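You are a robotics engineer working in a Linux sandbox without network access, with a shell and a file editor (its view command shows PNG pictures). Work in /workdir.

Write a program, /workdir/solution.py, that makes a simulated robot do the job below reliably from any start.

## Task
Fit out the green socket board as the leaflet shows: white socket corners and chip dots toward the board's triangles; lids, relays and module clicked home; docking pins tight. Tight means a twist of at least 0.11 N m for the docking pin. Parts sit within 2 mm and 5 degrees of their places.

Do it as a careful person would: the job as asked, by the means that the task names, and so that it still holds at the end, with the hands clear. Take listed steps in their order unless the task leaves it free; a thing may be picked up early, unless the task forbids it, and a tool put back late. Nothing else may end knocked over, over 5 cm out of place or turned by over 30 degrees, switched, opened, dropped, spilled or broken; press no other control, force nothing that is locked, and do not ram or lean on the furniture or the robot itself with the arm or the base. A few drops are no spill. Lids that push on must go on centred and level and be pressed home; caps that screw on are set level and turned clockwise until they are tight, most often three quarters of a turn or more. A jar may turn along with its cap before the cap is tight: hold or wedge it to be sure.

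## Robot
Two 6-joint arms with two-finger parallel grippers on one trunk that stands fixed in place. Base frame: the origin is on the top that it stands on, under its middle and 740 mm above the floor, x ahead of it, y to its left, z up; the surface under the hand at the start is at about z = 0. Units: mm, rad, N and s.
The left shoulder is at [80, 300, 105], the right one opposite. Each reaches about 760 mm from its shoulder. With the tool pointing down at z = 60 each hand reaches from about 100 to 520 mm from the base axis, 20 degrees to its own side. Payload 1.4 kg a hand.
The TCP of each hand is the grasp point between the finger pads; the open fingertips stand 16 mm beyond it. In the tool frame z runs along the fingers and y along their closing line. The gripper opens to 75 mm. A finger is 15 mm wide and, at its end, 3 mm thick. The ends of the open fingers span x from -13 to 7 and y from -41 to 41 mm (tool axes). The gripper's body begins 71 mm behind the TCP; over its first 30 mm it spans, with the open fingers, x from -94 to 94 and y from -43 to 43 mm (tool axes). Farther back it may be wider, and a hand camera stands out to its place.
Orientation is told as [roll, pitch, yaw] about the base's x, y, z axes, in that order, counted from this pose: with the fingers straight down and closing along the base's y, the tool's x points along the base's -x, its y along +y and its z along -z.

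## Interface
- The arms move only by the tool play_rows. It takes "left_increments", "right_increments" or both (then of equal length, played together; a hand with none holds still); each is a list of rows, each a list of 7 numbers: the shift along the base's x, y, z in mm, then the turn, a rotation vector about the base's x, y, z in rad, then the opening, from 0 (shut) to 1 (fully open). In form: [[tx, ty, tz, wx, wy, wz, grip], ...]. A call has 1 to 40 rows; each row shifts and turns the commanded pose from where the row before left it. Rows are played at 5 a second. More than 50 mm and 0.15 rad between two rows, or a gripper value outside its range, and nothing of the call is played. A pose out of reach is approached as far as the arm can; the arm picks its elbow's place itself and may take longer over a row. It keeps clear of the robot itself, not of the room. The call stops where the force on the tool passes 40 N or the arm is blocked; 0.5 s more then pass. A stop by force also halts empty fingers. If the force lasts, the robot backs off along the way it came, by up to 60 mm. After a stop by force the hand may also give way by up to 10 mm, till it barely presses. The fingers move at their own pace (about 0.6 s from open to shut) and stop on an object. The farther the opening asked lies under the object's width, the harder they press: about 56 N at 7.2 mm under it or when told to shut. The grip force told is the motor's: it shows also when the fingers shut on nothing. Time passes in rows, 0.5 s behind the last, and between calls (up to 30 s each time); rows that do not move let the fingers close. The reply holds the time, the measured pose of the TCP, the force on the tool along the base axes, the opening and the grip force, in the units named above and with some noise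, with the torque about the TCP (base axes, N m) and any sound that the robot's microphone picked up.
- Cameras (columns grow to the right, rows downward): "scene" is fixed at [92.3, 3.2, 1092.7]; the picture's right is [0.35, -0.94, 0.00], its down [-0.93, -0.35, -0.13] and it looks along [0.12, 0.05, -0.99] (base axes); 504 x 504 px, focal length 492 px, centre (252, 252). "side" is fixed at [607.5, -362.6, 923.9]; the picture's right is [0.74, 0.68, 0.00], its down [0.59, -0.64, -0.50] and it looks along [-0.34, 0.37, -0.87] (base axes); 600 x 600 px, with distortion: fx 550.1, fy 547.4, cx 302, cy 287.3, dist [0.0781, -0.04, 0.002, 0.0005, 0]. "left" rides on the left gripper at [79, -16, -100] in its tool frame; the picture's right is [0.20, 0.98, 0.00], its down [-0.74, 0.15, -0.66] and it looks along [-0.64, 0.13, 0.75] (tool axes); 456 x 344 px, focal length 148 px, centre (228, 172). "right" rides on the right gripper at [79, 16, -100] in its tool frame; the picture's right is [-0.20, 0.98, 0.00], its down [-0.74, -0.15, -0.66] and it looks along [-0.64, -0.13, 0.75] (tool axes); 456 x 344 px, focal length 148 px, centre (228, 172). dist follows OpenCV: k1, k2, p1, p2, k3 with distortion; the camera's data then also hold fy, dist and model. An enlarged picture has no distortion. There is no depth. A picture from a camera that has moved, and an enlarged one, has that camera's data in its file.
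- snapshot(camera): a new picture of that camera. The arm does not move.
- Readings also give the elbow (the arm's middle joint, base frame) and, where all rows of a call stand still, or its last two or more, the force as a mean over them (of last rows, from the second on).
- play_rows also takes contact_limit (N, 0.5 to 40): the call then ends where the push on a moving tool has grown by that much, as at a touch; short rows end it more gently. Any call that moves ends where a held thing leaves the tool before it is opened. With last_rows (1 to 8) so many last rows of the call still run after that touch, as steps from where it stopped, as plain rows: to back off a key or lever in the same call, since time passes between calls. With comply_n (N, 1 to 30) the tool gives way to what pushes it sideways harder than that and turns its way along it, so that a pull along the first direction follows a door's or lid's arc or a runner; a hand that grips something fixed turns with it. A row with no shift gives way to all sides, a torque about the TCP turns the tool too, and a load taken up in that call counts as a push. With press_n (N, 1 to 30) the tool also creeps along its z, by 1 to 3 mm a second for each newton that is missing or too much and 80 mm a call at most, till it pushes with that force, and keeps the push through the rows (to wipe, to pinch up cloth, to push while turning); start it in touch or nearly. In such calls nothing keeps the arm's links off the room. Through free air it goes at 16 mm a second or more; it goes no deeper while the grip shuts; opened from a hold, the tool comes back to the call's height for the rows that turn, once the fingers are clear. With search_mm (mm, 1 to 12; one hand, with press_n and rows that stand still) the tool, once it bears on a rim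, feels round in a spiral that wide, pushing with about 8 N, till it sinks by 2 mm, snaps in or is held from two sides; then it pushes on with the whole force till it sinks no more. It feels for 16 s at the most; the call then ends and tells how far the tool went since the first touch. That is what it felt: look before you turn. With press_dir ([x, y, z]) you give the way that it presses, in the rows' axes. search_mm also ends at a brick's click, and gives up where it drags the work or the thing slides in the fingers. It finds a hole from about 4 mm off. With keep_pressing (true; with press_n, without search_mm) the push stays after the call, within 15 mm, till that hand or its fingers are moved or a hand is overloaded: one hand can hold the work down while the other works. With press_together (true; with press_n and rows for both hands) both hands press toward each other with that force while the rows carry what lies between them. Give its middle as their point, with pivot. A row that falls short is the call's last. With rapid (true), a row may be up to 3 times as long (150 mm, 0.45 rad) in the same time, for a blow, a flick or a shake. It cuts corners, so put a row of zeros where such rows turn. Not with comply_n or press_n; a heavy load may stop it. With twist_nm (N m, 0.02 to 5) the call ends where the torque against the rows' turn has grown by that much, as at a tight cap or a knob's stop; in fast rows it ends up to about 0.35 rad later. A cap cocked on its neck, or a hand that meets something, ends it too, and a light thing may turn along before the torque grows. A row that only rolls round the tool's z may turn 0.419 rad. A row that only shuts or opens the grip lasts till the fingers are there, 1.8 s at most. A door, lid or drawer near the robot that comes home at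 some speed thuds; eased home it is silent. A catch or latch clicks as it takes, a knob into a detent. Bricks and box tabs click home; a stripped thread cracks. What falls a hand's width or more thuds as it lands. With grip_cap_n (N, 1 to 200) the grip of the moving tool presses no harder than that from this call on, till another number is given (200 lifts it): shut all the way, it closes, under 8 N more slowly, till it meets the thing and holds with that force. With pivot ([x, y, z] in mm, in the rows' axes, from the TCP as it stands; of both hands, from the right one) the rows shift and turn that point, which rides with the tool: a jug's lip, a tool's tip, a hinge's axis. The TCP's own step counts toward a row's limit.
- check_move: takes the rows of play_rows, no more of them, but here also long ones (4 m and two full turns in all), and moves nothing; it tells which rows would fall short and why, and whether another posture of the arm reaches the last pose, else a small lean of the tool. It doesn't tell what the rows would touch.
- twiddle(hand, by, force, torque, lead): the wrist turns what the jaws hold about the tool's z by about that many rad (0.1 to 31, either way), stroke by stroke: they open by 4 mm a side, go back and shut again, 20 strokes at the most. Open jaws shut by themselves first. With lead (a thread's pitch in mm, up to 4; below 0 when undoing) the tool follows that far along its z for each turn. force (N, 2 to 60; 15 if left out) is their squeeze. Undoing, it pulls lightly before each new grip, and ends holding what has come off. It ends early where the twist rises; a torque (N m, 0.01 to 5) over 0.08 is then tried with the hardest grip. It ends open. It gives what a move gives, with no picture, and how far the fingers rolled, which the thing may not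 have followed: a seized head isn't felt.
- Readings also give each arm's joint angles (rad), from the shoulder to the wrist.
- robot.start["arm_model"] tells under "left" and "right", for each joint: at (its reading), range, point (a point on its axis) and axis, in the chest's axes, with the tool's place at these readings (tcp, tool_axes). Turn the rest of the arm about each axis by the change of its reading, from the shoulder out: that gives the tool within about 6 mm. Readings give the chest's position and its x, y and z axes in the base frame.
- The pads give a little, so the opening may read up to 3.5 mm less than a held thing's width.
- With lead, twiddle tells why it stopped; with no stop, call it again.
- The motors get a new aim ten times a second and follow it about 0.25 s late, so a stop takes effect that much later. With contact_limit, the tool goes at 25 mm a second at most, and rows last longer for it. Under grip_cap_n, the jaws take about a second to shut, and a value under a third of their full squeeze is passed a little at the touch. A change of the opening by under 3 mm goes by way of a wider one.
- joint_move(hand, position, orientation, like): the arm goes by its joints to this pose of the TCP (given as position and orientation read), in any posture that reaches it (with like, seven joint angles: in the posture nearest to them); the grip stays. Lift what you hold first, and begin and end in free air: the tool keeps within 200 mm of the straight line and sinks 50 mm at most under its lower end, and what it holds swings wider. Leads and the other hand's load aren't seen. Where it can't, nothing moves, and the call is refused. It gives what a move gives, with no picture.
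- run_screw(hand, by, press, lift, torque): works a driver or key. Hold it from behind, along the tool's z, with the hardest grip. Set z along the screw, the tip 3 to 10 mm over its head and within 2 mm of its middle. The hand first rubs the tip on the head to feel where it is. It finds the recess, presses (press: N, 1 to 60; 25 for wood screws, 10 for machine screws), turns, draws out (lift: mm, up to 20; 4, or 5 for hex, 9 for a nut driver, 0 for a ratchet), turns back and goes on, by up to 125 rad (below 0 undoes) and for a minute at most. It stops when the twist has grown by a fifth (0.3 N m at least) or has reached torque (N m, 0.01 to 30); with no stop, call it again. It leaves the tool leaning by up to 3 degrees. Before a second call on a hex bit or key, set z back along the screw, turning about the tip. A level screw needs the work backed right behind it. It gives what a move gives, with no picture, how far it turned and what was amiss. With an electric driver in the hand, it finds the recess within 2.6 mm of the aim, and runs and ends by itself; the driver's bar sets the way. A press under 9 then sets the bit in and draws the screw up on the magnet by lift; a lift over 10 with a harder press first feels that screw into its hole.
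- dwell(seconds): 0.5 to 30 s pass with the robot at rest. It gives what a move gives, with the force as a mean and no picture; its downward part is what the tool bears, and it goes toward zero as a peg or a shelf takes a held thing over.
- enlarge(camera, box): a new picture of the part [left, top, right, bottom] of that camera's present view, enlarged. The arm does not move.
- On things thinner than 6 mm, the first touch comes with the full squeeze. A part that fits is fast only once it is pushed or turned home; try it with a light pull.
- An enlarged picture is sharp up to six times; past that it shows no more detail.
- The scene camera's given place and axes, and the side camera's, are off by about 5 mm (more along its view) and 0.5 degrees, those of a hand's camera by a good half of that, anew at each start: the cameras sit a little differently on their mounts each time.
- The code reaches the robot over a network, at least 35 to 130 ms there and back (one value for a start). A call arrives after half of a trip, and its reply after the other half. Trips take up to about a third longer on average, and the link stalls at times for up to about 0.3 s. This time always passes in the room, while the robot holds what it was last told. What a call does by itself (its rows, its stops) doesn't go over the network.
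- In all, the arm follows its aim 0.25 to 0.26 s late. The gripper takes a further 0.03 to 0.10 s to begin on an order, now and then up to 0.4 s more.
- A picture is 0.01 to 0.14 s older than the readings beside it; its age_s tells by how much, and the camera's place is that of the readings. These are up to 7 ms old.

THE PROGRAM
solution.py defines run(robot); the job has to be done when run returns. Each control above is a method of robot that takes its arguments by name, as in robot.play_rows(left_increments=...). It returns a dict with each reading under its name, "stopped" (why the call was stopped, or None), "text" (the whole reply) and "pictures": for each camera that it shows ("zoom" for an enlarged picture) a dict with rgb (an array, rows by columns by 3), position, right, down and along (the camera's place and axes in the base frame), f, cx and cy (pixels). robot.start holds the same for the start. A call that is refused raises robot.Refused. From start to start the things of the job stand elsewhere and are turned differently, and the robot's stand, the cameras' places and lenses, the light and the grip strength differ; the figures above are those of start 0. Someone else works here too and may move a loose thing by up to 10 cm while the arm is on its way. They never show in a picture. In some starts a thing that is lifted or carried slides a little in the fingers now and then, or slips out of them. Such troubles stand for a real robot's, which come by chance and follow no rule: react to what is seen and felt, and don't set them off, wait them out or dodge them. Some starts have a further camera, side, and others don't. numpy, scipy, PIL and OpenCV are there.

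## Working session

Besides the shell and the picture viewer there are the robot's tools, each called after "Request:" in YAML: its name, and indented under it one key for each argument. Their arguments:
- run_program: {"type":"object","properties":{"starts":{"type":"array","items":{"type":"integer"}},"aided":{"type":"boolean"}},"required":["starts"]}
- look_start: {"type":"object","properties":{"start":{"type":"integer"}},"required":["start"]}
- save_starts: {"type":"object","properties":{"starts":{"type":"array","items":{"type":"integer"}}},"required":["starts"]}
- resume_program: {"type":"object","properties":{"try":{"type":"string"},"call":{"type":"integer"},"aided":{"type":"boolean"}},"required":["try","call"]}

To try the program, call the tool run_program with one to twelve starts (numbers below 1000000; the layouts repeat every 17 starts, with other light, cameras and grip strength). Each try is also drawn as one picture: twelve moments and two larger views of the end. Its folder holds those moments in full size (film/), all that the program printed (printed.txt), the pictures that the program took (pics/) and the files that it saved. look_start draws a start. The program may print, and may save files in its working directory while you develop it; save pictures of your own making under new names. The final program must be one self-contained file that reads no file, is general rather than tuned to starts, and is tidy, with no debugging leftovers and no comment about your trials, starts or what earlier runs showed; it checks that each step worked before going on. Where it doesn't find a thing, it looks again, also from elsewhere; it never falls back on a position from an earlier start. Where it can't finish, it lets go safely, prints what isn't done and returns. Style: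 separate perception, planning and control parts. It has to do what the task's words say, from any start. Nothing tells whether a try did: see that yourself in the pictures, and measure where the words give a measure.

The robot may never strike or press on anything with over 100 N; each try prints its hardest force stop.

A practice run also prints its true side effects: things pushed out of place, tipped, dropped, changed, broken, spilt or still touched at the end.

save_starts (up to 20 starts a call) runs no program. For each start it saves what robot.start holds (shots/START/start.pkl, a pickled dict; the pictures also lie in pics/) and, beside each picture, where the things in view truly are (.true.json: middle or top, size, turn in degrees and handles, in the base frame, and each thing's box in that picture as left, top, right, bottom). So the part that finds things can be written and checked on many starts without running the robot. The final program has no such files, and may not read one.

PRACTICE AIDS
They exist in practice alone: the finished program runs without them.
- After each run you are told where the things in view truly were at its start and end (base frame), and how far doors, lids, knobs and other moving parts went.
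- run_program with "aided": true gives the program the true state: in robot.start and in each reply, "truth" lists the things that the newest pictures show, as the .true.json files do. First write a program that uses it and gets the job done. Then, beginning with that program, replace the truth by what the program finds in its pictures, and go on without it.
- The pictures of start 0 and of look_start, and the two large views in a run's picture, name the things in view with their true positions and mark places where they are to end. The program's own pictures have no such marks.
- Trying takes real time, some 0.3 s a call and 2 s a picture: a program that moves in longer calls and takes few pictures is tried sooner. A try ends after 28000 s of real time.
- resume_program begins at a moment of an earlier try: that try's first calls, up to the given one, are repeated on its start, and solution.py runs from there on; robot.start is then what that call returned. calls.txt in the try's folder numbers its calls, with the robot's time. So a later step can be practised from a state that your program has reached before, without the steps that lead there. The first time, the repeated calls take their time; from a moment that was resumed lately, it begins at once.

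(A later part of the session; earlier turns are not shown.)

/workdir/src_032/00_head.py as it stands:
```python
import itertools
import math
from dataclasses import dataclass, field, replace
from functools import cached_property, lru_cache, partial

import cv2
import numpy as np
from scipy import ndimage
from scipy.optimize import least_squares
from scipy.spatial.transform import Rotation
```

```bash
cd /workdir && cat src/64_grasps.py src/66_planner.py
```

```text
# ======================================================================
# Planning: ways to hold a part, and to reach it where it lies or goes
# ======================================================================

FINGER_OUTLINE = np.array([(-6, TIP), (6, TIP), (7, -19), (-40, -19), (-20, 2)], float)
HANDOVER_GAP, BACK_OFF = 4.0, 38.0


@dataclass(eq=False)
class Grasp:
    tool: np.ndarray    # the tool's pose in the part's frame
    width: float
    cost: float = 0.0

    def lowest(self, up):
        """How far down the fingers reach, along a direction in the part's frame."""
        return (transform(self.tool, np.insert(FINGER_OUTLINE, 1, 0, axis=1)) @ up).min()


def grip_cost(kind, faces, tool):
    """The cost of a grasp by how much of the faces its pads cover, and how centrally; None if too little."""
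    x, y, z = transform(inverse(tool), kind.points).T
    if ((np.abs(y) > faces.size[faces.axis] / 2 + 1) & (z < TIP + 2) & (x < 8) & (x > z - TIP - 8)).any():
        return None
    shares = [[0] if axis == faces.axis else np.arange(-4, 5) / 9 for axis in range(3)]
    spots = np.array(list(itertools.product(*shares))) * faces.size + faces.centre
    x, _, z = transform(inverse(tool), spots).T
    covered = (z < TIP) & (z > -10) & (x < 6) & (x > np.maximum(-12, z - TIP - 5))
    if covered.sum() < 3:
        return None
    depth = np.ptp(z[covered]) + faces.size[2 if faces.axis < 2 else 0] / 9
    if depth < min(5.5, faces.size[2] - 1.5):
        return None
    return 8 / depth + 0.12 * np.linalg.norm(spots[covered, :2].mean(0))


@lru_cache(maxsize=None)
def grasps_of(kind, up=UP):
    """Grasps, best first, of a part that rests with this axis of its own up."""
    grasps, rise = [], np.array(up, float)
    floor = kind.floor if up == UP else 1.5 - kind.resting(up)[2, 3]
    shifts = list(itertools.product((0, -4, 4), (0, 4, 8))) if kind.turns == 2 or kind is PIN else [(0, 0)]
    for faces, flip, lean in itertools.product(kind.faces, (1, -1), np.arange(-48, 49, 8) * DEG):
        if up[faces.axis]:
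            continue
        closing = np.eye(3)[faces.axis]
        approach = rotation(closing * lean) @ -rise
        axes = np.column_stack([np.cross(flip * closing, approach), flip * closing, approach])
        reach = min(10.0, np.abs(approach) @ faces.size / 2 + 5)
        for offset, shallower in shifts:
            aim = faces.centre + axes[:, 0] * (offset + (0 if kind is PIN and up == UP else 2))
            grasp = Grasp(pose(aim + approach * (reach - TIP), axes), faces.size[faces.axis])
            grasp.tool = backed(grasp.tool, max(0, floor - grasp.lowest(rise)) / math.cos(lean) + shallower)
            cost = grip_cost(kind, faces, grasp.tool)
            if cost is not None:
                grasp.cost = cost + faces.cost + 3 * lean * lean + 0.5 * abs(lean) + 0.03 * abs(offset)
                grasps.append(grasp)
    return sorted(grasps, key=lambda grasp: grasp.cost)


def alike(kind, place):
    """The poses that the part cannot be told from, with the same axis up."""
    poses = [place @ turn(EZ, 2 * math.pi * k / kind.turns) for k in range(kind.turns)]
    return [other for other in poses if other[2, :3] @ place[2, :3] > 0.99]


def nearest_alike(kind, place, near):
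    """The same part's pose, turned to look alike, that is nearest to another pose."""
    return min((place @ turn(EZ, 2 * math.pi * k / kind.turns) for k in range(kind.turns)), key=lambda other: gap(other, near)[1])


def variants(kind, grasp):
    """The same grasp on the part turned to look alike."""
    return [replace(grasp, tool=turn(EZ, 2 * math.pi * k / kind.turns) @ grasp.tool)
            for k in range(0, kind.turns, 6 if kind is PIN else 1)]


def resembles(kind, grasp, other):
    return any((gap(variant.tool, other.tool) < np.array([3, 6 * DEG])).all() for variant in variants(kind, grasp))


def steepness(kind, grasp, mount):
    """How steeply the camera looks down on a part that is held upright: 1 from straight above."""
    return unit(transform(grasp.tool, mount[:3, 3]) - kind.middle)[2]


def hands_room(side, grasp, other_side, other):
    """The least room between two hands on one part, while either opens and draws back from it."""
    if grasp.tool[:3, 2] @ other.tool[:3, 2] > math.cos(55 * DEG):
        return -1.0
    room = 3.0
    for (side_a, a), (side_b, b) in itertools.permutations([(side, grasp), (other_side, other)]):
        still, moving = hand_at(side_a, a.width), hand_at(side_b, b.width + 2 * HANDOVER_GAP)
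        for distance in (0, 12, BACK_OFF):
            relative = inverse(a.tool) @ backed(b.tool, distance)
            room = min(room, still.clutter.room(transform(relative, moving.points), moving.margins + 1, 3),
                       moving.clutter.room(transform(inverse(relative), still.points), still.margins + 1, 3))
            if room < 0:
                return room
    return room


# ======================================================================
# Planning: how a part gets to its seat
# ======================================================================

PICK_LIFT, HOVER = 8.0, 6.0
FINGER_GAPS = {6.5: 0.0, 4.0: 0.6, 2.2: 2.0}    # between an open finger and the part, with their costs
STAGING_COST, HANDOVER_COST = 6.0, 8.0
GUARDED = 180.0     # the robot may keep a hand out of places this near to its column or to an arm's foot
OTHER = {"left": "right", "right": "left"}


@dataclass
class Access:
    """How a hand comes to a part's place and leaves it."""
    side: str
    grasp: Grasp
    place: np.ndarray   # the part's pose there
    tool: np.ndarray    # the tool's pose there,
    lifted: np.ndarray  # straight above it,
    clear: np.ndarray   # and where the fingertips are well over the part
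    opening: float
    cost: float
    mounts: bool = False

    @property
    def poses(self):
        return [self.clear, self.lifted, self.tool]

    def moved(self, motion):
        return replace(self, **{name: motion @ getattr(self, name) for name in ("place", "tool", "lifted", "clear")})


@dataclass
class Handover:
    place: np.ndarray   # the part's pose in the air
    grasp: Grasp        # the taking hand's grasp
    cost: float


@dataclass(frozen=True)
class Ease:
    """How far a plan may depart from the most careful way."""
    slack: float = 0.0      # comes off all clearances
    strangers: bool = True  # whether it heeds the things that are only guessed at


def from_body(models, point):
    """The level offset of a point from the robot's column or from an arm's foot, whichever is nearest."""
    axes = [np.zeros(2)] + [model.base for model in models.values()]
    return np.append(min((point[:2] - axis for axis in axes), key=np.linalg.norm), 0)


def cheapest(options):
    return min(filter(None, options), key=lambda option: option.cost, default=None)


def dearer(option, extra):
    return option and replace(option, cost=option.cost + extra)


class Planner:
    """Ways for one part to one seat: straight there, from hand to hand, or by a free spot on the table.

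    `allows` tells whether the robot lets its hands go to some poses.
    """

    def __init__(self, bench, models, allows, part, seat, ease=Ease()):
        self.models, self.allows, self.part, self.kind = models, allows, part, part.kind
        self.slack = ease.slack
        bodies = [(solid, frame, grow - ease.slack) for solid, frame, grow in bench.bodies([part], ease.strangers)]
        self.clutter = Clutter(bodies)
        self.clutters = {OTHER[side]: Clutter(bodies + arm_bodies(model, model.actual.solve(rest_pose(model)), 75))
                         for side, model in models.items()}     # with the other arm at rest
        self.goal = shifted(bench.board @ seat.place, EZ * self.kind.drop)
        self.latches = seat.clicks or self.kind is PIN
        for method in ("mounting", "handover", "finishers"):
            setattr(self, method, lru_cache(maxsize=None)(getattr(self, method)))

    def _access(self, side, grasp, place, lift):
        model, tool = self.models[side], place @ grasp.tool
        margin = model.actual.margin(tool)
        if margin < Mover.JOINT_MARGIN + (0 if self.slack else 0.04):
            return None
        if not Mover(model, self.clutter, max(grasp.width - 2 * self.slack, 0), tips_on_table=True).fits(tool):
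            return None
        lifted = shifted(tool, EZ * lift)
        height = transform(place, self.kind.points)[:, 2].max() + 16 - grasp.lowest(place[2, :3]) - place[2, 3]
        inward = unit(np.append(model.base - tool[:2, 3], 0))
        inward -= tool[:3, 1] * (inward @ tool[:3, 1])
        for finger_gap, gap_cost in FINGER_GAPS.items():
            opening = grasp.width + 2 * finger_gap
            mover = Mover(model, self.clutters[side], opening, tips_on_table=True)
            room = mover.room(model.actual.solve(tool), 3.0)
            if room < 0 or not mover.fits(lifted):
                continue
            for way in (EZ, -tool[:3, 2], EZ + inward * 0.7):
                clear = shifted(lifted, way / way[2] * max(height - lift, 12))
                if mover.fits(clear) and mover.fits(between(lifted, clear, 0.5)):
                    cost = gap_cost + (3 - room) / 4 + max(0, 0.25 - margin) * 3
                    return Access(side, grasp, place, tool, lifted, clear, opening, cost)
        return None

    def access(self, side, grasp, place, lift=PICK_LIFT):
        """The cheapest access to any of the poses that look like this one, starting by `lift` mm straight up; or None."""
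        best = None
        for other in sorted(alike(self.kind, place), key=lambda other: -self.models[side].actual.margin(other @ grasp.tool)):
            best = cheapest([best, self._access(side, grasp, other, lift)])
            if best is not None and best.cost < 0.8:
                break
        return best

    def mounting(self, side, grasp):
        """The access to the seat with a grasp, or None."""
        if grasp.tool[2, 2] > -math.cos((6 if self.kind is PIN else 52) * DEG + 0.04 * self.slack):
            return None
        found = self.access(side, grasp, self.goal, self.kind.plug + HOVER - self.kind.drop)
        steep = steepness(self.kind, grasp, self.models[side].mount)
        shallow, sheer = max(0, 0.55 - steep), max(0, steep - 0.88) * (self.kind.range_error > 0)
        return found and replace(found, mounts=True, cost=found.cost + 30 * shallow * shallow + 2 * shallow + 15 * sheer)

    def _in_order(self, sides, up, find, least=0.0):
        """What `find` gives, at a cost of `least` or more, for the grasps with this axis up; with the grasps, the cheapest first."""
        found = []
        for grasp in grasps_of(self.kind, up):
            while found and found[0][0].cost < grasp.cost + least:
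                yield found.pop(0)
            found += [(dearer(option, grasp.cost), grasp) for side in sides if (option := find(side, grasp))]
            found.sort(key=lambda pair: pair[0].cost)
        yield from found

    def finishers(self, side, up):
        """The best grasps, on the part with this axis up, from which it needs no setting down again; with their costs."""
        find, least, count = (self.mounting, 0.0, 60) if up == UP else (self.finishing, HANDOVER_COST + 1, 4)
        return [(option.cost, grasp) for option, grasp in itertools.islice(self._in_order([side], up, find, least), count)]

    def finishing(self, side, grasp):
        mounting = self.mounting(side, grasp)
        return mounting if mounting is not None and mounting.cost < 4 else cheapest([mounting, self.handover(side, grasp)])

    def onward(self, side, grasp):
        """What a hand should do with the part that it holds: an Access to the seat or to a free spot, a Handover, or None."""
        mounting = self.mounting(side, grasp)
        if mounting is not None:
            return mounting
        return (self.staging(side, grasp, upright=True) or self.handover(side, grasp, ask=True)
                or self.staging(side, grasp, upright=False))

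    @cached_property
    def on_seat(self):
        """Whether the part stands in its seat or on the seat's rim."""
        place = nearest_alike(self.kind, self.part.pose, self.goal)
        return (gap(place, self.goal) < np.array([self.kind.plug + 8, 20 * DEG])).all()

    def taking(self, side, grasp):
        """The access to the part where it lies, or None. On its seat it is taken the way it was brought."""
        if self.on_seat:
            mounting, place = self.mounting(side, grasp), nearest_alike(self.kind, self.part.pose, self.goal)
            return mounting and replace(mounting.moved(place @ inverse(self.goal)), mounts=self.latches)
        return self.access(side, grasp, self.part.pose)

    def _shuns(self, failed, side, grasp):
        """Whether such a grasp is among the picks that have failed, or that hand has failed too often."""
        grasps = [access.grasp for access in failed if access.side == side]
        return len(grasps) > 2 or any(resembles(self.kind, other, grasp) for other in grasps)

    def _permitted(self, picks):
        """Those of these picks that the robot lets its hands make; an eased plan also tries them with less open fingers."""
        for pick in picks:
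            openings = [pick.opening] + [pick.grasp.width + 2 * min(FINGER_GAPS)] * (self.slack > 0)
            opening = next((opening for opening in openings if self.allows({pick.side: pick.poses}, opening)), None)
            if opening is not None:
                yield replace(pick, opening=opening)

    def straight_picks(self, failed):
        """The picks, the best first, from which the same hand can mount the part."""
        def both(side, grasp):
            mounting = None if self._shuns(failed, side, grasp) else self.mounting(side, grasp)
            return mounting and dearer(self.taking(side, grasp), mounting.cost)

        return (pick for pick, _ in self._in_order(self.models, self.part.up, both))

    def pick(self, failed, may_stage):
        """The best pick from which the part can get to its seat in any way, or None."""
        best = next(self._permitted(self.straight_picks(failed)), None)
        if self.on_seat or (best is not None and best.cost < STAGING_COST + 4):
            return best
        picks = [pick for pick, grasp in self._in_order(self.models, self.part.up, self.taking) if not self._shuns(failed, pick.side, grasp)]
        steep = [pick for pick in picks if UP in self._attitudes(pick.grasp)]
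        for way, options, count, least in ((partial(self.staging, upright=True), steep, 6 * may_stage, STAGING_COST + 4),
                                           (self.handover, picks, 60, HANDOVER_COST + 4),
                                           (partial(self.staging, upright=False), picks, 12 * may_stage, STAGING_COST + HANDOVER_COST + 8)):
            for option in itertools.islice(self._permitted(options), count):
                if best is not None and best.cost < option.cost + least:
                    break
                onward = way(option.side, option.grasp)
                best = cheapest([best, onward and dearer(option, onward.cost)])
        return best

    def _ways_out(self):
        """Shifts over the table, with nothing in the way, that get the part away from the robot's body and from other things."""
        points = transform(self.part.pose, self.kind.points)

        def worth(shift):
            distance = np.linalg.norm(from_body(self.models, self.part.middle + shift))
            return min(distance, GUARDED) + self.clutter.room(points + shift, 0, 25) - 0.1 * np.linalg.norm(shift)

        def free(shift):
            x, y, _ = self.part.middle + shift
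            return x > 40 and abs(y) < 450 and self.clutter.room(points + shift, 0) > min(self.clutter.room(points, 0), 4) - 0.5

        shifts = [shift for way in at_height(circle(2), 0) for shift in itertools.takewhile(free, np.outer(range(10, 91, 10), way))]
        return [shift for shift in sorted(shifts, key=worth)[-12:] if worth(shift) > worth(np.zeros(3)) + 12]

    def drag(self, random):
        """An access with the shut fingertips on the part's top, and a shift that draws it into the open; or None."""
        place, shifts = self.part.pose, self._ways_out()
        core, tips = transform(place, self.kind.core.corners), finger_shape(0).corners
        top = np.append(core.mean(0)[:2], core[:, 2].max())
        for _ in range(4000 if shifts and not self.on_seat else 0):
            side, shift = list(self.models)[random.integers(2)], random.choice(shifts)
            axes = Rotation.from_euler("ZYZ", random.random(3) * [360, 42, 360], degrees=True).as_matrix() @ TOOL_DOWN
            tool = pose(top + EZ * 2 - unit(shift) * 3 - min(tips @ axes.T, key=lambda point: point[2]), axes)
            access = Access(side, Grasp(inverse(place) @ tool, 0.0), place, tool, backed(tool, 10), backed(tool, 30), 0.0, 0.0)
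            onward = [shifted(tool, shift * share) for share in (0.25, 0.5, 0.75, 1)] + [shifted(access.clear, shift)]
            mover = Mover(self.models[side], self.clutters[side], 0.0, tips_on_table=True)
            if all(map(mover.fits, access.poses[::-1] + onward)):
                if self.allows({side: access.poses}, 0.0) and self.allows({side: access.poses + onward}, 0.0):
                    return access, shift
        return None

    @cached_property
    def _spots(self):
        """Free spots on the table, those between the arms first."""
        grid = np.array(list(itertools.product(range(135, 480, 15), range(-390, 391, 15))), float)
        grid = grid[[np.linalg.norm(from_body(self.models, spot)) > GUARDED + 20 for spot in grid]]
        ring = circle(2 * self.kind.radius + 14, count=12)
        rooms = np.array([self.clutter.room(at_height(np.vstack([ring, ring / 2, [0, 0]]) + spot, 4), 0, 22) for spot in grid])
        order = np.argsort(np.linalg.norm(grid - [225, 0], axis=1) - 5 * rooms)
        spots = []
        for spot in grid[order][rooms[order] > 0]:
            if all(np.linalg.norm(spot - other) > 28 for other in spots):
                spots.append(spot)
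        return spots[:40]

    def _attitudes(self, grasp):
        """The part's axes that can point up when it is set down from this grasp, the upright one first."""
        sides = [tuple(sign * x for x in up) for up in self.kind.sides for sign in (1, -1)]
        return [up for up in [UP] * (self.kind is not MODULE) + sides + [DOWN]
                if grasp.tool[:3, 2] @ up < -0.6 and grasp.lowest(up) + self.kind.resting(up)[2, 3] > self.kind.floor * (self.kind is CHIP) - 1.0]

    def _settings(self, side, grasp, rest):
        """Accesses to free spots, over which the part has this pose, each with its spot's rank."""
        for rank, spot in enumerate(self._spots):
            for yaw in np.arange(0, 2 * math.pi / len(alike(self.kind, rest)) - 1e-3, 30 * DEG):
                down = self.access(side, grasp, flat_pose(*spot, 0, yaw) @ rest)
                if down is not None:
                    yield rank, down

    def anywhere(self, side, grasp):
        """The access to any free spot, or None. A part that cannot be set down flat is let go just over the table."""
        hanging = pose(EZ * max(TIP + 1, transform(inverse(grasp.tool), self.kind.points)[:, 2].max()), TOOL_DOWN) @ inverse(grasp.tool)
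        rests = [self.kind.resting(up) for up in self._attitudes(grasp)] + [hanging]
        return next((down for rest in rests for _, down in self._settings(side, grasp, rest)), None)

    def staging(self, side, grasp, upright):
        """The access to a spot where the part can rest, upright or not, and be taken anew for its seat; or None."""
        for up in [up for up in self._attitudes(grasp) if (up == UP) == upright]:
            takings = sorted(((cost, taker, taking) for taker in self.models for cost, taking in self.finishers(taker, up)[:4]),
                             key=lambda option: option[0])
            best = None
            for rank, down in self._settings(side, grasp, self.kind.resting(up)) if takings else ():
                if best is not None and best.cost < STAGING_COST + takings[0][0] + 1.0 + 0.2 * rank:
                    break
                for cost, taker, taking in takings:
                    cost += STAGING_COST + 0.1 * rank
                    again = (best is None or cost + down.cost < best.cost) and self.access(taker, taking, down.place)
                    best = cheapest([best, again and dearer(down, cost + again.cost)])
            if best is not None:
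                return best
        return None

    def handover(self, side, grasp, ask=False):
        """A handover to a grasp with which the other hand can mount the part, or None. The robot is asked only if told."""
        options = [(cost + (3 - room) * 0.6, variant) for cost, taking in self.finishers(OTHER[side], UP)
                   for variant in variants(self.kind, taking)
                   for room in [hands_room(side, grasp, OTHER[side], variant)] if room >= -self.slack / 2]
        for cost, taking in sorted(options, key=lambda option: option[0])[:6]:
            place = self._meeting({side: grasp, OTHER[side]: taking}, ask)
            if place is not None:
                return Handover(place, taking, cost + HANDOVER_COST)
        return None

    def _meeting(self, grasps, ask):
        """A pose in the air between the arms at which both can hold the part, or None."""
        left, right = grasps["left"].tool[:3], grasps["right"].tool[:3]
        across = unit(right[:, 2] - left[:, 2])
        down = left[:, 2] + right[:, 2] + 0.05 * (left[:, 0] + right[:, 0]) + 0.01 * left[:, 0]
        down = unit(down - across * (down @ across))
        level = np.array([np.cross(across, -down), across, -down])
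        options = []
        for x, swing, lean, bank in itertools.product((220, 280), (0, -30, 30, -60, 60), (0, 25, 50), (0, -25, 25)):
            axes = rotation(EZ * swing * DEG) @ rotation(-EY * lean * DEG) @ rotation(EX * bank * DEG) @ level
            place = pose(np.array([x, 0, 135]) - axes @ self.kind.middle, axes)
            margin = 0.45
            for side, grasp in grasps.items():
                margin = min(margin, self.models[side].actual.margin(place @ grasp.tool)) if margin > 0.15 else margin
            if margin > 0.15:
                options.append((abs(swing) / 200 + lean / 200 + abs(bank) / 100 - 3 * margin, place))
        for _, place in sorted(options, key=lambda option: option[0])[:8]:
            tools = {side: [backed(place @ grasp.tool, BACK_OFF), place @ grasp.tool] for side, grasp in grasps.items()}
            if all(Mover(self.models[side], self.clutter, grasps[side].width + 2 * HANDOVER_GAP).fits(tool, 10)
                   for side in tools for tool in tools[side]) and (not ask or self.allows(tools)):
                return place
        return None
```

```bash
cd /workdir && cat src/00_head.py src/35_models.py src/38_bench.py
```

```text
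import itertools
import math
from contextlib import suppress
from dataclasses import dataclass, field, replace
from functools import cached_property, lru_cache, partial

import cv2
import numpy as np
from scipy import ndimage
from scipy.optimize import least_squares
from scipy.spatial.transform import Rotation


# ======================================================================
# The things of the job. A part's frame lies under its middle, with z up as it is mounted.
# The board's frame lies on the table under its middle, with y toward the row of relays.
# ======================================================================

CORNERS = [(1, 1), (-1, 1), (-1, -1), (1, -1)]
SIDES = [(1, 0), (0, 1), (-1, 0), (0, -1)]
UP, DOWN, X_UP, Y_UP = (0, 0, 1), (0, 0, -1), (1, 0, 0), (0, 1, 0)
PCB_TOP, BUSH_TOP, BASE_TOP, SLOT_TOP, TRAY_TOP, PEDESTAL_TOP = 17.2, 23.7, 26.1, 26.9, 10.8, 21.0
SITES = [(-42, -22), (42, -22)]
BUSHES = [(-103, -22), (103, -22)]
RELAY_BASES = [(-68, 48), (-35, 48), (35, 48), (68, 48)]
MODULE_SLOT = (0, 48)
PIN_ENTRY = 6.3     # how high over its seat a docking pin stands when its thread starts
PEDESTALS = [(-36, -60), (36, -60)]


def board_shape():
    solids = [block("steel", 231, 150, 0, 14.2, radius=8.2), block("green", 179.8, 149.8, 14.2, PCB_TOP),
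              block("black", 27.7, 11.6, PCB_TOP, SLOT_TOP, *MODULE_SLOT)]
    marks = [mark(rectangle(18.8, 2.1, *MODULE_SLOT), SLOT_TOP, -1)]
    for x, y in SITES:
        triangle = np.array([(-37.3, -26.9), (-26.9, -37.3), (-26.9, -26.9)]) + (x, y)
        marks += [mark(rectangle(50.8, 50.8, x, y), PCB_TOP, 1), mark(rectangle(49.1, 49.1, x, y), PCB_TOP, -1),
                  mark(triangle, PCB_TOP, 1)]
        marks += [mark(circle(1.8, x + 3.6 * k, -65.1 - 1.25 * (-1) ** (k + 9), 8), PCB_TOP, 1) for k in range(-9, 10)]
        solids += [lathe("steel", [(3.8, PCB_TOP), (3.8, 23.1), (2.3, 24.1)], x + k, y - k) for k in (-18.5, 18.5)]
    for x, y in RELAY_BASES:
        solids.append(block("white", 24, 19.85, PCB_TOP, BASE_TOP, x, y))
        marks += [mark(rectangle(3.85, 1.85, x + 5.5 * a, y + 4 * b), BASE_TOP, -1) for a, b in CORNERS]
    for x, y in BUSHES:
        solids.append(lathe("brass", [(20, 14), (20, BUSH_TOP)], x, y))
        marks.append(mark(circle(8, x, y), BUSH_TOP, 0))
    solids += [lathe("steel", [(5.2, PCB_TOP), (5.2, 18.8)], x, y) for x in (-85, 85) for y in (-69, 0, 69)]
    return Shape(solids, marks, 1.5)


def tray_shape():
    marks = [mark(rectangle(16.2, 11.4, x, 68), TRAY_TOP, -1) for x in (-57, -19, 19, 57)]
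    marks += [mark(rectangle(19.2, 2.4, 0, 4), TRAY_TOP, -1)] + [mark(circle(5.2, x, 4), TRAY_TOP, -1) for x in (-50, 50)]
    return Shape([block("cream", 152, 190, 0, TRAY_TOP, radius=6.5, bevel=0.5)], marks, 2.0)


def socket_shape():
    posts = [block("white" if (a, b) == (-1, -1) else "brown", *size, 11.8, 16.5, a * x, b * y)
             for a, b in CORNERS for size, x, y in (((12.5, 7.6), 17.55, 20), ((7.6, 12.5), 20, 17.55))]
    return Shape([block("brown", 48, 48, 0, 12, radius=2.4), *posts], [mark(rectangle(30.85, 30.85), 12, -1)])


def chip_shape():
    return Shape([block("green", 31, 31, 0, 1.2), block("black", 30.9, 30.9, 1.2, 4.4, radius=0.9)],
                 [mark(circle(7.05, -10.25, -10.25), 4.4, 1)] * 3)     # the dot tells more than its dark edges do


def lid_shape():
    legs = [block("black", 2 if a else 17.6, 2 if b else 17.6, 0, 10, 26.1 * a, 26.1 * b) for a, b in SIDES]
    screws = [mark(circle(4.4, 21.1 * a, 21.1 * b, 12), 18.2, 0) for a, b in CORNERS]
    return Shape([block("blue", 54.9, 54.9, 10, 18, radius=4.8), *legs], [mark(rectangle(26.7, 26.7), 18, 0), *screws])


def sink_shape():
    row = np.linspace(-14.38, 14.38, 6)
    return Shape([block("steel", 25.5, 25.5, 0, 9.5), block("steel", 32.1, 32.1, 9.5, 12.6),
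                  *[block("steel", 3.34, 3.34, 12.6, 26.6, x, y) for x in row for y in row]])


def pin_shape():
    return Shape([lathe("steel", [(5, 0), (5, 8)]), lathe("steel", [(19.65, 8), (19.65, 24)]),
                  lathe("steel", [(10, 24), (10, 43.5), (7.3, 49.3), (2.9, 52)])])


def relay_shape(paint):
    blades = [block("steel", 3, 1.15, -0.2, 7, 5.55 * a, 4.05 * b) for a, b in CORNERS]
    return Shape([block(paint, 22.15, 16.1, 7, 31.2, radius=1.6, bevel=0.3), *blades])


def module_shape():
    return Shape([block("red", 26.3, 12.25, 8, 30.1, radius=2.65, bevel=0.6), block("brass", 18.25, 1.05, -0.1, 8)])


def octagon(diameter, bottom, top, x=0.0, y=0.0):
    return prism("", circle(diameter * 1.04, x, y, 8), bottom, top)


def box(width, depth, bottom, top, x=0.0, y=0.0):
    return block("", width, depth, bottom, top, x, y)


@dataclass(frozen=True)
class Faces:
    """Two opposite faces that the fingers can hold: the sides, across one axis, of a box round the part's z."""
    axis: int
    size: tuple
    bottom: float
    cost: float = 0.0

    @property
    def centre(self):
        return EZ * (self.bottom + self.size[2] / 2)


@dataclass(eq=False)
class Kind:
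    name: str
    paint: str              # its main colour
    count: int              # how many the job needs
    shape: Shape            # what it looks like
    hull: list              # what it takes up
    faces: list             # where it can be held
    turns: int              # in how many turns about its z it is the same
    floor: float            # how low the fingers may reach on it when it is mounted
    plug: float             # how deep it sinks into its seat
    sides: tuple = ()       # axes that can point up when it lies on a side
    key: tuple = None       # a white spot that tells its four corners apart
    drop: float = 0.0       # how high over its seat it is let go, because the fingers reach below it
    range_error: float = 0.0    # how much farther from the camera it looks between the fingers than it is

    @property
    def attitudes(self):
        """The axes of its own that can point up when it rests."""
        return [UP, *self.sides] + [DOWN] * (self is not PIN)

    @cached_property
    def points(self):
        return np.concatenate([surface_points(solid, 8) for solid in self.hull])

    @cached_property
    def screen(self):
        return Shape(self.hull, spacing=20)

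    @cached_property
    def core(self):
        return max(self.hull, key=lambda solid: np.ptp(solid.corners, axis=0).prod())

    @cached_property
    def middle(self):
        return np.array([0, 0, self.points[:, 2].max() / 2])

    @cached_property
    def radius(self):
        return np.linalg.norm(self.shape.corners - self.middle, axis=1).max()

    def resting(self, up):
        """The part's pose with this axis of its own up, over a frame on the table under its middle."""
        tip = np.eye(3) if up == UP else rotation(EX * math.pi if up == DOWN else np.cross(up, EZ) * math.pi / 2)
        return pose(-tip @ self.middle - EZ * ((self.shape.corners - self.middle) @ tip[2]).min(), tip)


def surface_points(solid, spacing):
    """Points on a solid's corners and along its edges."""
    points = [solid.corners]
    for start, end in solid.corners[solid.sides[:, :2]]:
        points.append(np.linspace(start, end, int(np.linalg.norm(end - start) / spacing) + 2)[1:-1])
    return np.concatenate(points)


def square_faces(width, bottom, top, length=None):
    return [Faces(0, (width, length or width, top - bottom), bottom), Faces(1, (length or width, width, top - bottom), bottom)]


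def relay_kind(paint):
    return Kind(f"{paint} relay", paint, 2, relay_shape(paint), [box(22, 16, 7, 31), box(14, 9, 0, 7)],
                [Faces(1, (22, 16, 24), 7), Faces(0, (22, 16, 24), 7, 0.3), Faces(2, (14, 9, 31), 0, 2.0)],
                2, 11.0, 7.3, (X_UP, Y_UP), range_error=3.2)


PIN = Kind("docking pin", "grey", 2, pin_shape(), [octagon(5, 0, 8), octagon(20, 8, 24), octagon(10, 24, 52)],
           [Faces(1, (6, 20, 16), 8), Faces(1, (4, 10, 14), 30, 0.3)], 24, 11.0, 8.0, (X_UP,))
SOCKET = Kind("socket", "brown", 2, socket_shape(),
              [box(48, 48, 0, 12)] + [box(12.8, 12.8, 12, 16.5, 17.6 * a, 17.6 * b) for a, b in CORNERS],
              square_faces(48, 0, 12), 1, 2.5, 7.0, key=(-19.5, -19.5, 16.5))
CHIP = Kind("chip", "black", 2, chip_shape(), [box(31, 31, 0, 4)], square_faces(31, 0, 4), 1, -2.0, 4.5,
            key=(-10.25, -10.25, 4.4), drop=2.8)
LID = Kind("lid", "blue", 2, lid_shape(), [box(55, 55, 10, 18), box(54.4, 18, 0, 10), box(18, 54.4, 0, 10)],
           square_faces(55, 10, 18, 44), 4, 6.0, 10.0)
SINK = Kind("heat sink", "grey", 2, sink_shape(), [box(26, 26, 0, 9.3), box(32, 32, 9.3, 27)],
            square_faces(32, 9.3, 27), 4, 11.0, 8.5, (X_UP,))
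ORANGE_RELAY, BLACK_RELAY = relay_kind("orange"), relay_kind("black")
MODULE = Kind("module", "red", 1, module_shape(), [box(26, 12, 8, 30), box(18, 2, 0, 8)],
              [Faces(1, (26, 12, 22), 8), Faces(0, (26, 12, 22), 8, 0.3), Faces(2, (18, 8, 30), 0, 2.0)],
              2, 12.0, 8.0, (Y_UP, X_UP), range_error=1.5)
LOOK_ALIKES = [(LID,), (SOCKET, ORANGE_RELAY), (MODULE,), (CHIP, BLACK_RELAY), (SINK, PIN)]
KINDS = [kind for family in LOOK_ALIKES for kind in family]

BOARD_SHAPE, TRAY_SHAPE = board_shape(), tray_shape()
SLOT_HULL = box(28, 12, PCB_TOP, SLOT_TOP, *MODULE_SLOT)
BOARD_HULL = [box(232, 152, 0, PCB_TOP), SLOT_HULL, *[box(24, 20, PCB_TOP, BASE_TOP, x, y) for x, y in RELAY_BASES],
              *[octagon(20, 14, BUSH_TOP, x, y) for x, y in BUSHES]]
TRAY_HULL = [box(152, 190, 0, TRAY_TOP), *[box(17, 17, TRAY_TOP, PEDESTAL_TOP, x, y) for x, y in PEDESTALS]]


@lru_cache(maxsize=None)
def finger_shape(opening):
    """The fingers as the hand's camera sees them, in the tool's frame."""
    levels = [(13.7, -3.3, 5.35, 0, 3.0), (-3.4, -20, 5.7, 0.05, 5.6), (-19.6, -34.2, 6.4, 1.1, 9.1), (-41.6, -58.6, 5.1, 3.4, 20.1)]
    return Shape(finger_solids(opening, levels), spacing=1.5)


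def finger_solids(opening, levels):
    """Both fingers, from levels of z, back x, front x, and the inner and outer face's distance from the pad."""
    solids = []
    for sign in (-1, 1):
        rings = [[(x, sign * (opening / 2 + y), z) for x, y in ((back, inner), (front, inner), (front, outer), (back, outer))]
                 for z, back, front, inner, outer in levels]
        solids += [Solid("black", lower, upper) for lower, upper in zip(rings, rings[1:])]
    return solids


# ======================================================================
# What is known about the bench
# ======================================================================

@dataclass(eq=False)
class Part:
    kind: Kind
    pose: np.ndarray
    doubt: float = 3.0      # how far it may be from that pose
    mounted: bool = False
    left_on: "Seat" = None  # the seat on which it was left without being mounted

    @property
    def middle(self):
        return transform(self.pose, self.kind.middle)

    @property
    def up(self):
        """The axis of its own that points up."""
        return nearest_axis(self.pose[2, :3])


@dataclass(eq=False)
class Seat:
    name: str
    kind: Kind
    place: np.ndarray       # the mounted part's pose in the board's frame
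    clicks: bool = False
    under: "Seat" = None    # the seat that has to be filled first
    part: Part = None
    finished: bool = False  # a docking pin is in its seat before it is tight

    @property
    def ready(self):
        return not self.finished and (self.under is None or self.under.finished)

    def fill(self, part, place):
        part.pose, part.doubt, part.mounted, part.left_on = place, 0.0, True, None
        self.part, self.finished = part, self.kind is not PIN

    def reopen(self):
        """Count the part in it as a loose one again."""
        self.part.mounted, self.part.doubt, self.part.left_on = False, 2.0, self
        self.part, self.finished = None, False


def leaflet_steps():
    """The seats, step by step as on the leaflet."""
    def stack(kind, z, under=(None, None), clicks=False):
        return [Seat(f"{kind.name} on site {number + 1}", kind, pose((*SITES[number], PCB_TOP + z)), clicks, under[number])
                for number in range(2)]

    def relays(kind, numbers):
        return [Seat(f"{kind.name} in K{k}", kind, pose((*RELAY_BASES[k - 1], BASE_TOP - kind.plug)), True) for k in numbers]

    pins = [Seat(f"{side} docking pin", PIN, pose((*bush, BUSH_TOP - PIN.plug))) for side, bush in zip(("left", "right"), BUSHES)]
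    sockets = stack(SOCKET, 0)
    chips = stack(CHIP, 12, sockets)
    lids = stack(LID, 6.7, chips, True)
    module = Seat("module in the ID slot", MODULE, pose((*MODULE_SLOT, SLOT_TOP - MODULE.plug)), True)
    return [pins, sockets, chips, lids, stack(SINK, 15.7, lids), relays(ORANGE_RELAY, (1, 3)), relays(BLACK_RELAY, (2, 4)), [module]]


@dataclass
class Bench:
    board: np.ndarray = None
    tray: np.ndarray = None
    parts: list = field(default_factory=list)       # on the table or on the board, not in a hand
    fixtures: list = field(default_factory=list)    # bodies that stay where they are
    strangers: list = field(default_factory=list)   # bodies over things that are no part of the job
    phantoms: list = field(default_factory=list)    # parts that seemed to be there from afar, but not from near by

    def carriers(self):
        """The bodies of the board and of the tray."""
        return [(solid, self.board, 0.0) for solid in BOARD_HULL] + [(solid, self.tray, 0.5) for solid in TRAY_HULL if self.tray is not None]

    def move_board(self, board):
        for part in self.parts:
            if part.mounted or part.left_on:
                part.pose = board @ inverse(self.board) @ part.pose
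        self.board = board

    def add(self, part, place, left_on=None):
        """Record a part that a hand has let go of."""
        part.pose, part.doubt, part.left_on = place, 2.0, left_on
        self.parts.append(part)

    def disbelieve(self, part):
        self.parts.remove(part)
        self.phantoms.append(part)

    def pedestals(self):
        """The poses of chips on the tray."""
        return [self.tray @ pose((x, y, PEDESTAL_TOP)) for x, y in PEDESTALS if self.tray is not None]

    def bodies(self, without=(), strangers=True):
        parts = [(solid, part.pose, part.doubt) for part in self.parts if part not in without for solid in part.kind.hull]
        return self.fixtures + self.carriers() + parts + (self.strangers if strangers else [])

    def has_room_for(self, part):
        """Whether nothing that is known speaks against a part at this place."""
        return (part.middle[2] > self.floor(part.middle) - 3
                and all(np.linalg.norm(other.middle - part.middle) > 12 for other in self.parts)
                and all(np.linalg.norm(other.middle - part.middle) > 5 for other in self.phantoms if other.kind is part.kind))

    def missing(self, kind):
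        return kind.count - sum(part.kind is kind for part in self.parts)

    def loose(self, kind):
        return [part for part in self.parts if part.kind is kind and not part.mounted]

    def floor(self, point, slant=(0, 0), rise=0.0):
        """The height of what a thing would rest on at this point of the table.

        Seen along a slant, the thing's middle, `rise` over its foot, moves off the point by `slant` for each mm of height.
        """
        bodies = self.carriers() + [(solid, part.pose, 0.0) for part in self.parts if part.mounted for solid in part.kind.hull]
        tops = [0.0]
        for solid, frame, _ in bodies:
            top = transform(frame, solid.corners)[:, 2].max()
            if solid.depth(transform(inverse(frame), [*(point[:2] + np.multiply(slant, top + rise)), top - 0.5])) > 0:
                tops.append(top)
        return max(tops)

    def screens(self, without=()):
        """The parts, as screens for fits."""
        return [(part.kind.screen, part.pose, 0.5) for part in self.parts if part not in without]


def robot_bodies(models):
    """The robot's own stand: the middle column, and each arm's foot."""
    middle = pose([*np.mean([model.foot[:2] - model.base for model in models], 0), 0])
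    bodies = [(octagon(105, 0, 130), middle, 4.0), (octagon(60, 0, 700), middle @ turn(EY, -10 * DEG), 4.0)]
    for model in models:
        bodies += [(box(74, 204, 0, 6), pose(model.foot), 2.0), (octagon(80, 0, 140), pose(model.foot), 4.0)]
    return bodies


def leaflet_body(start, end):
    """A sheet that leans back from a line on the table, which runs from right to left."""
    half = np.linalg.norm(end - start) / 2
    rings = [at_height(rectangle(300 - lean, 2 * half, 150 + lean / 2), z) for lean, z in ((0, 0), (145, 265))]
    along = end - start
    return Solid("", *rings), flat_pose(*(start + end) / 2, 0, math.atan2(-along[0], along[1])), 3.0
```

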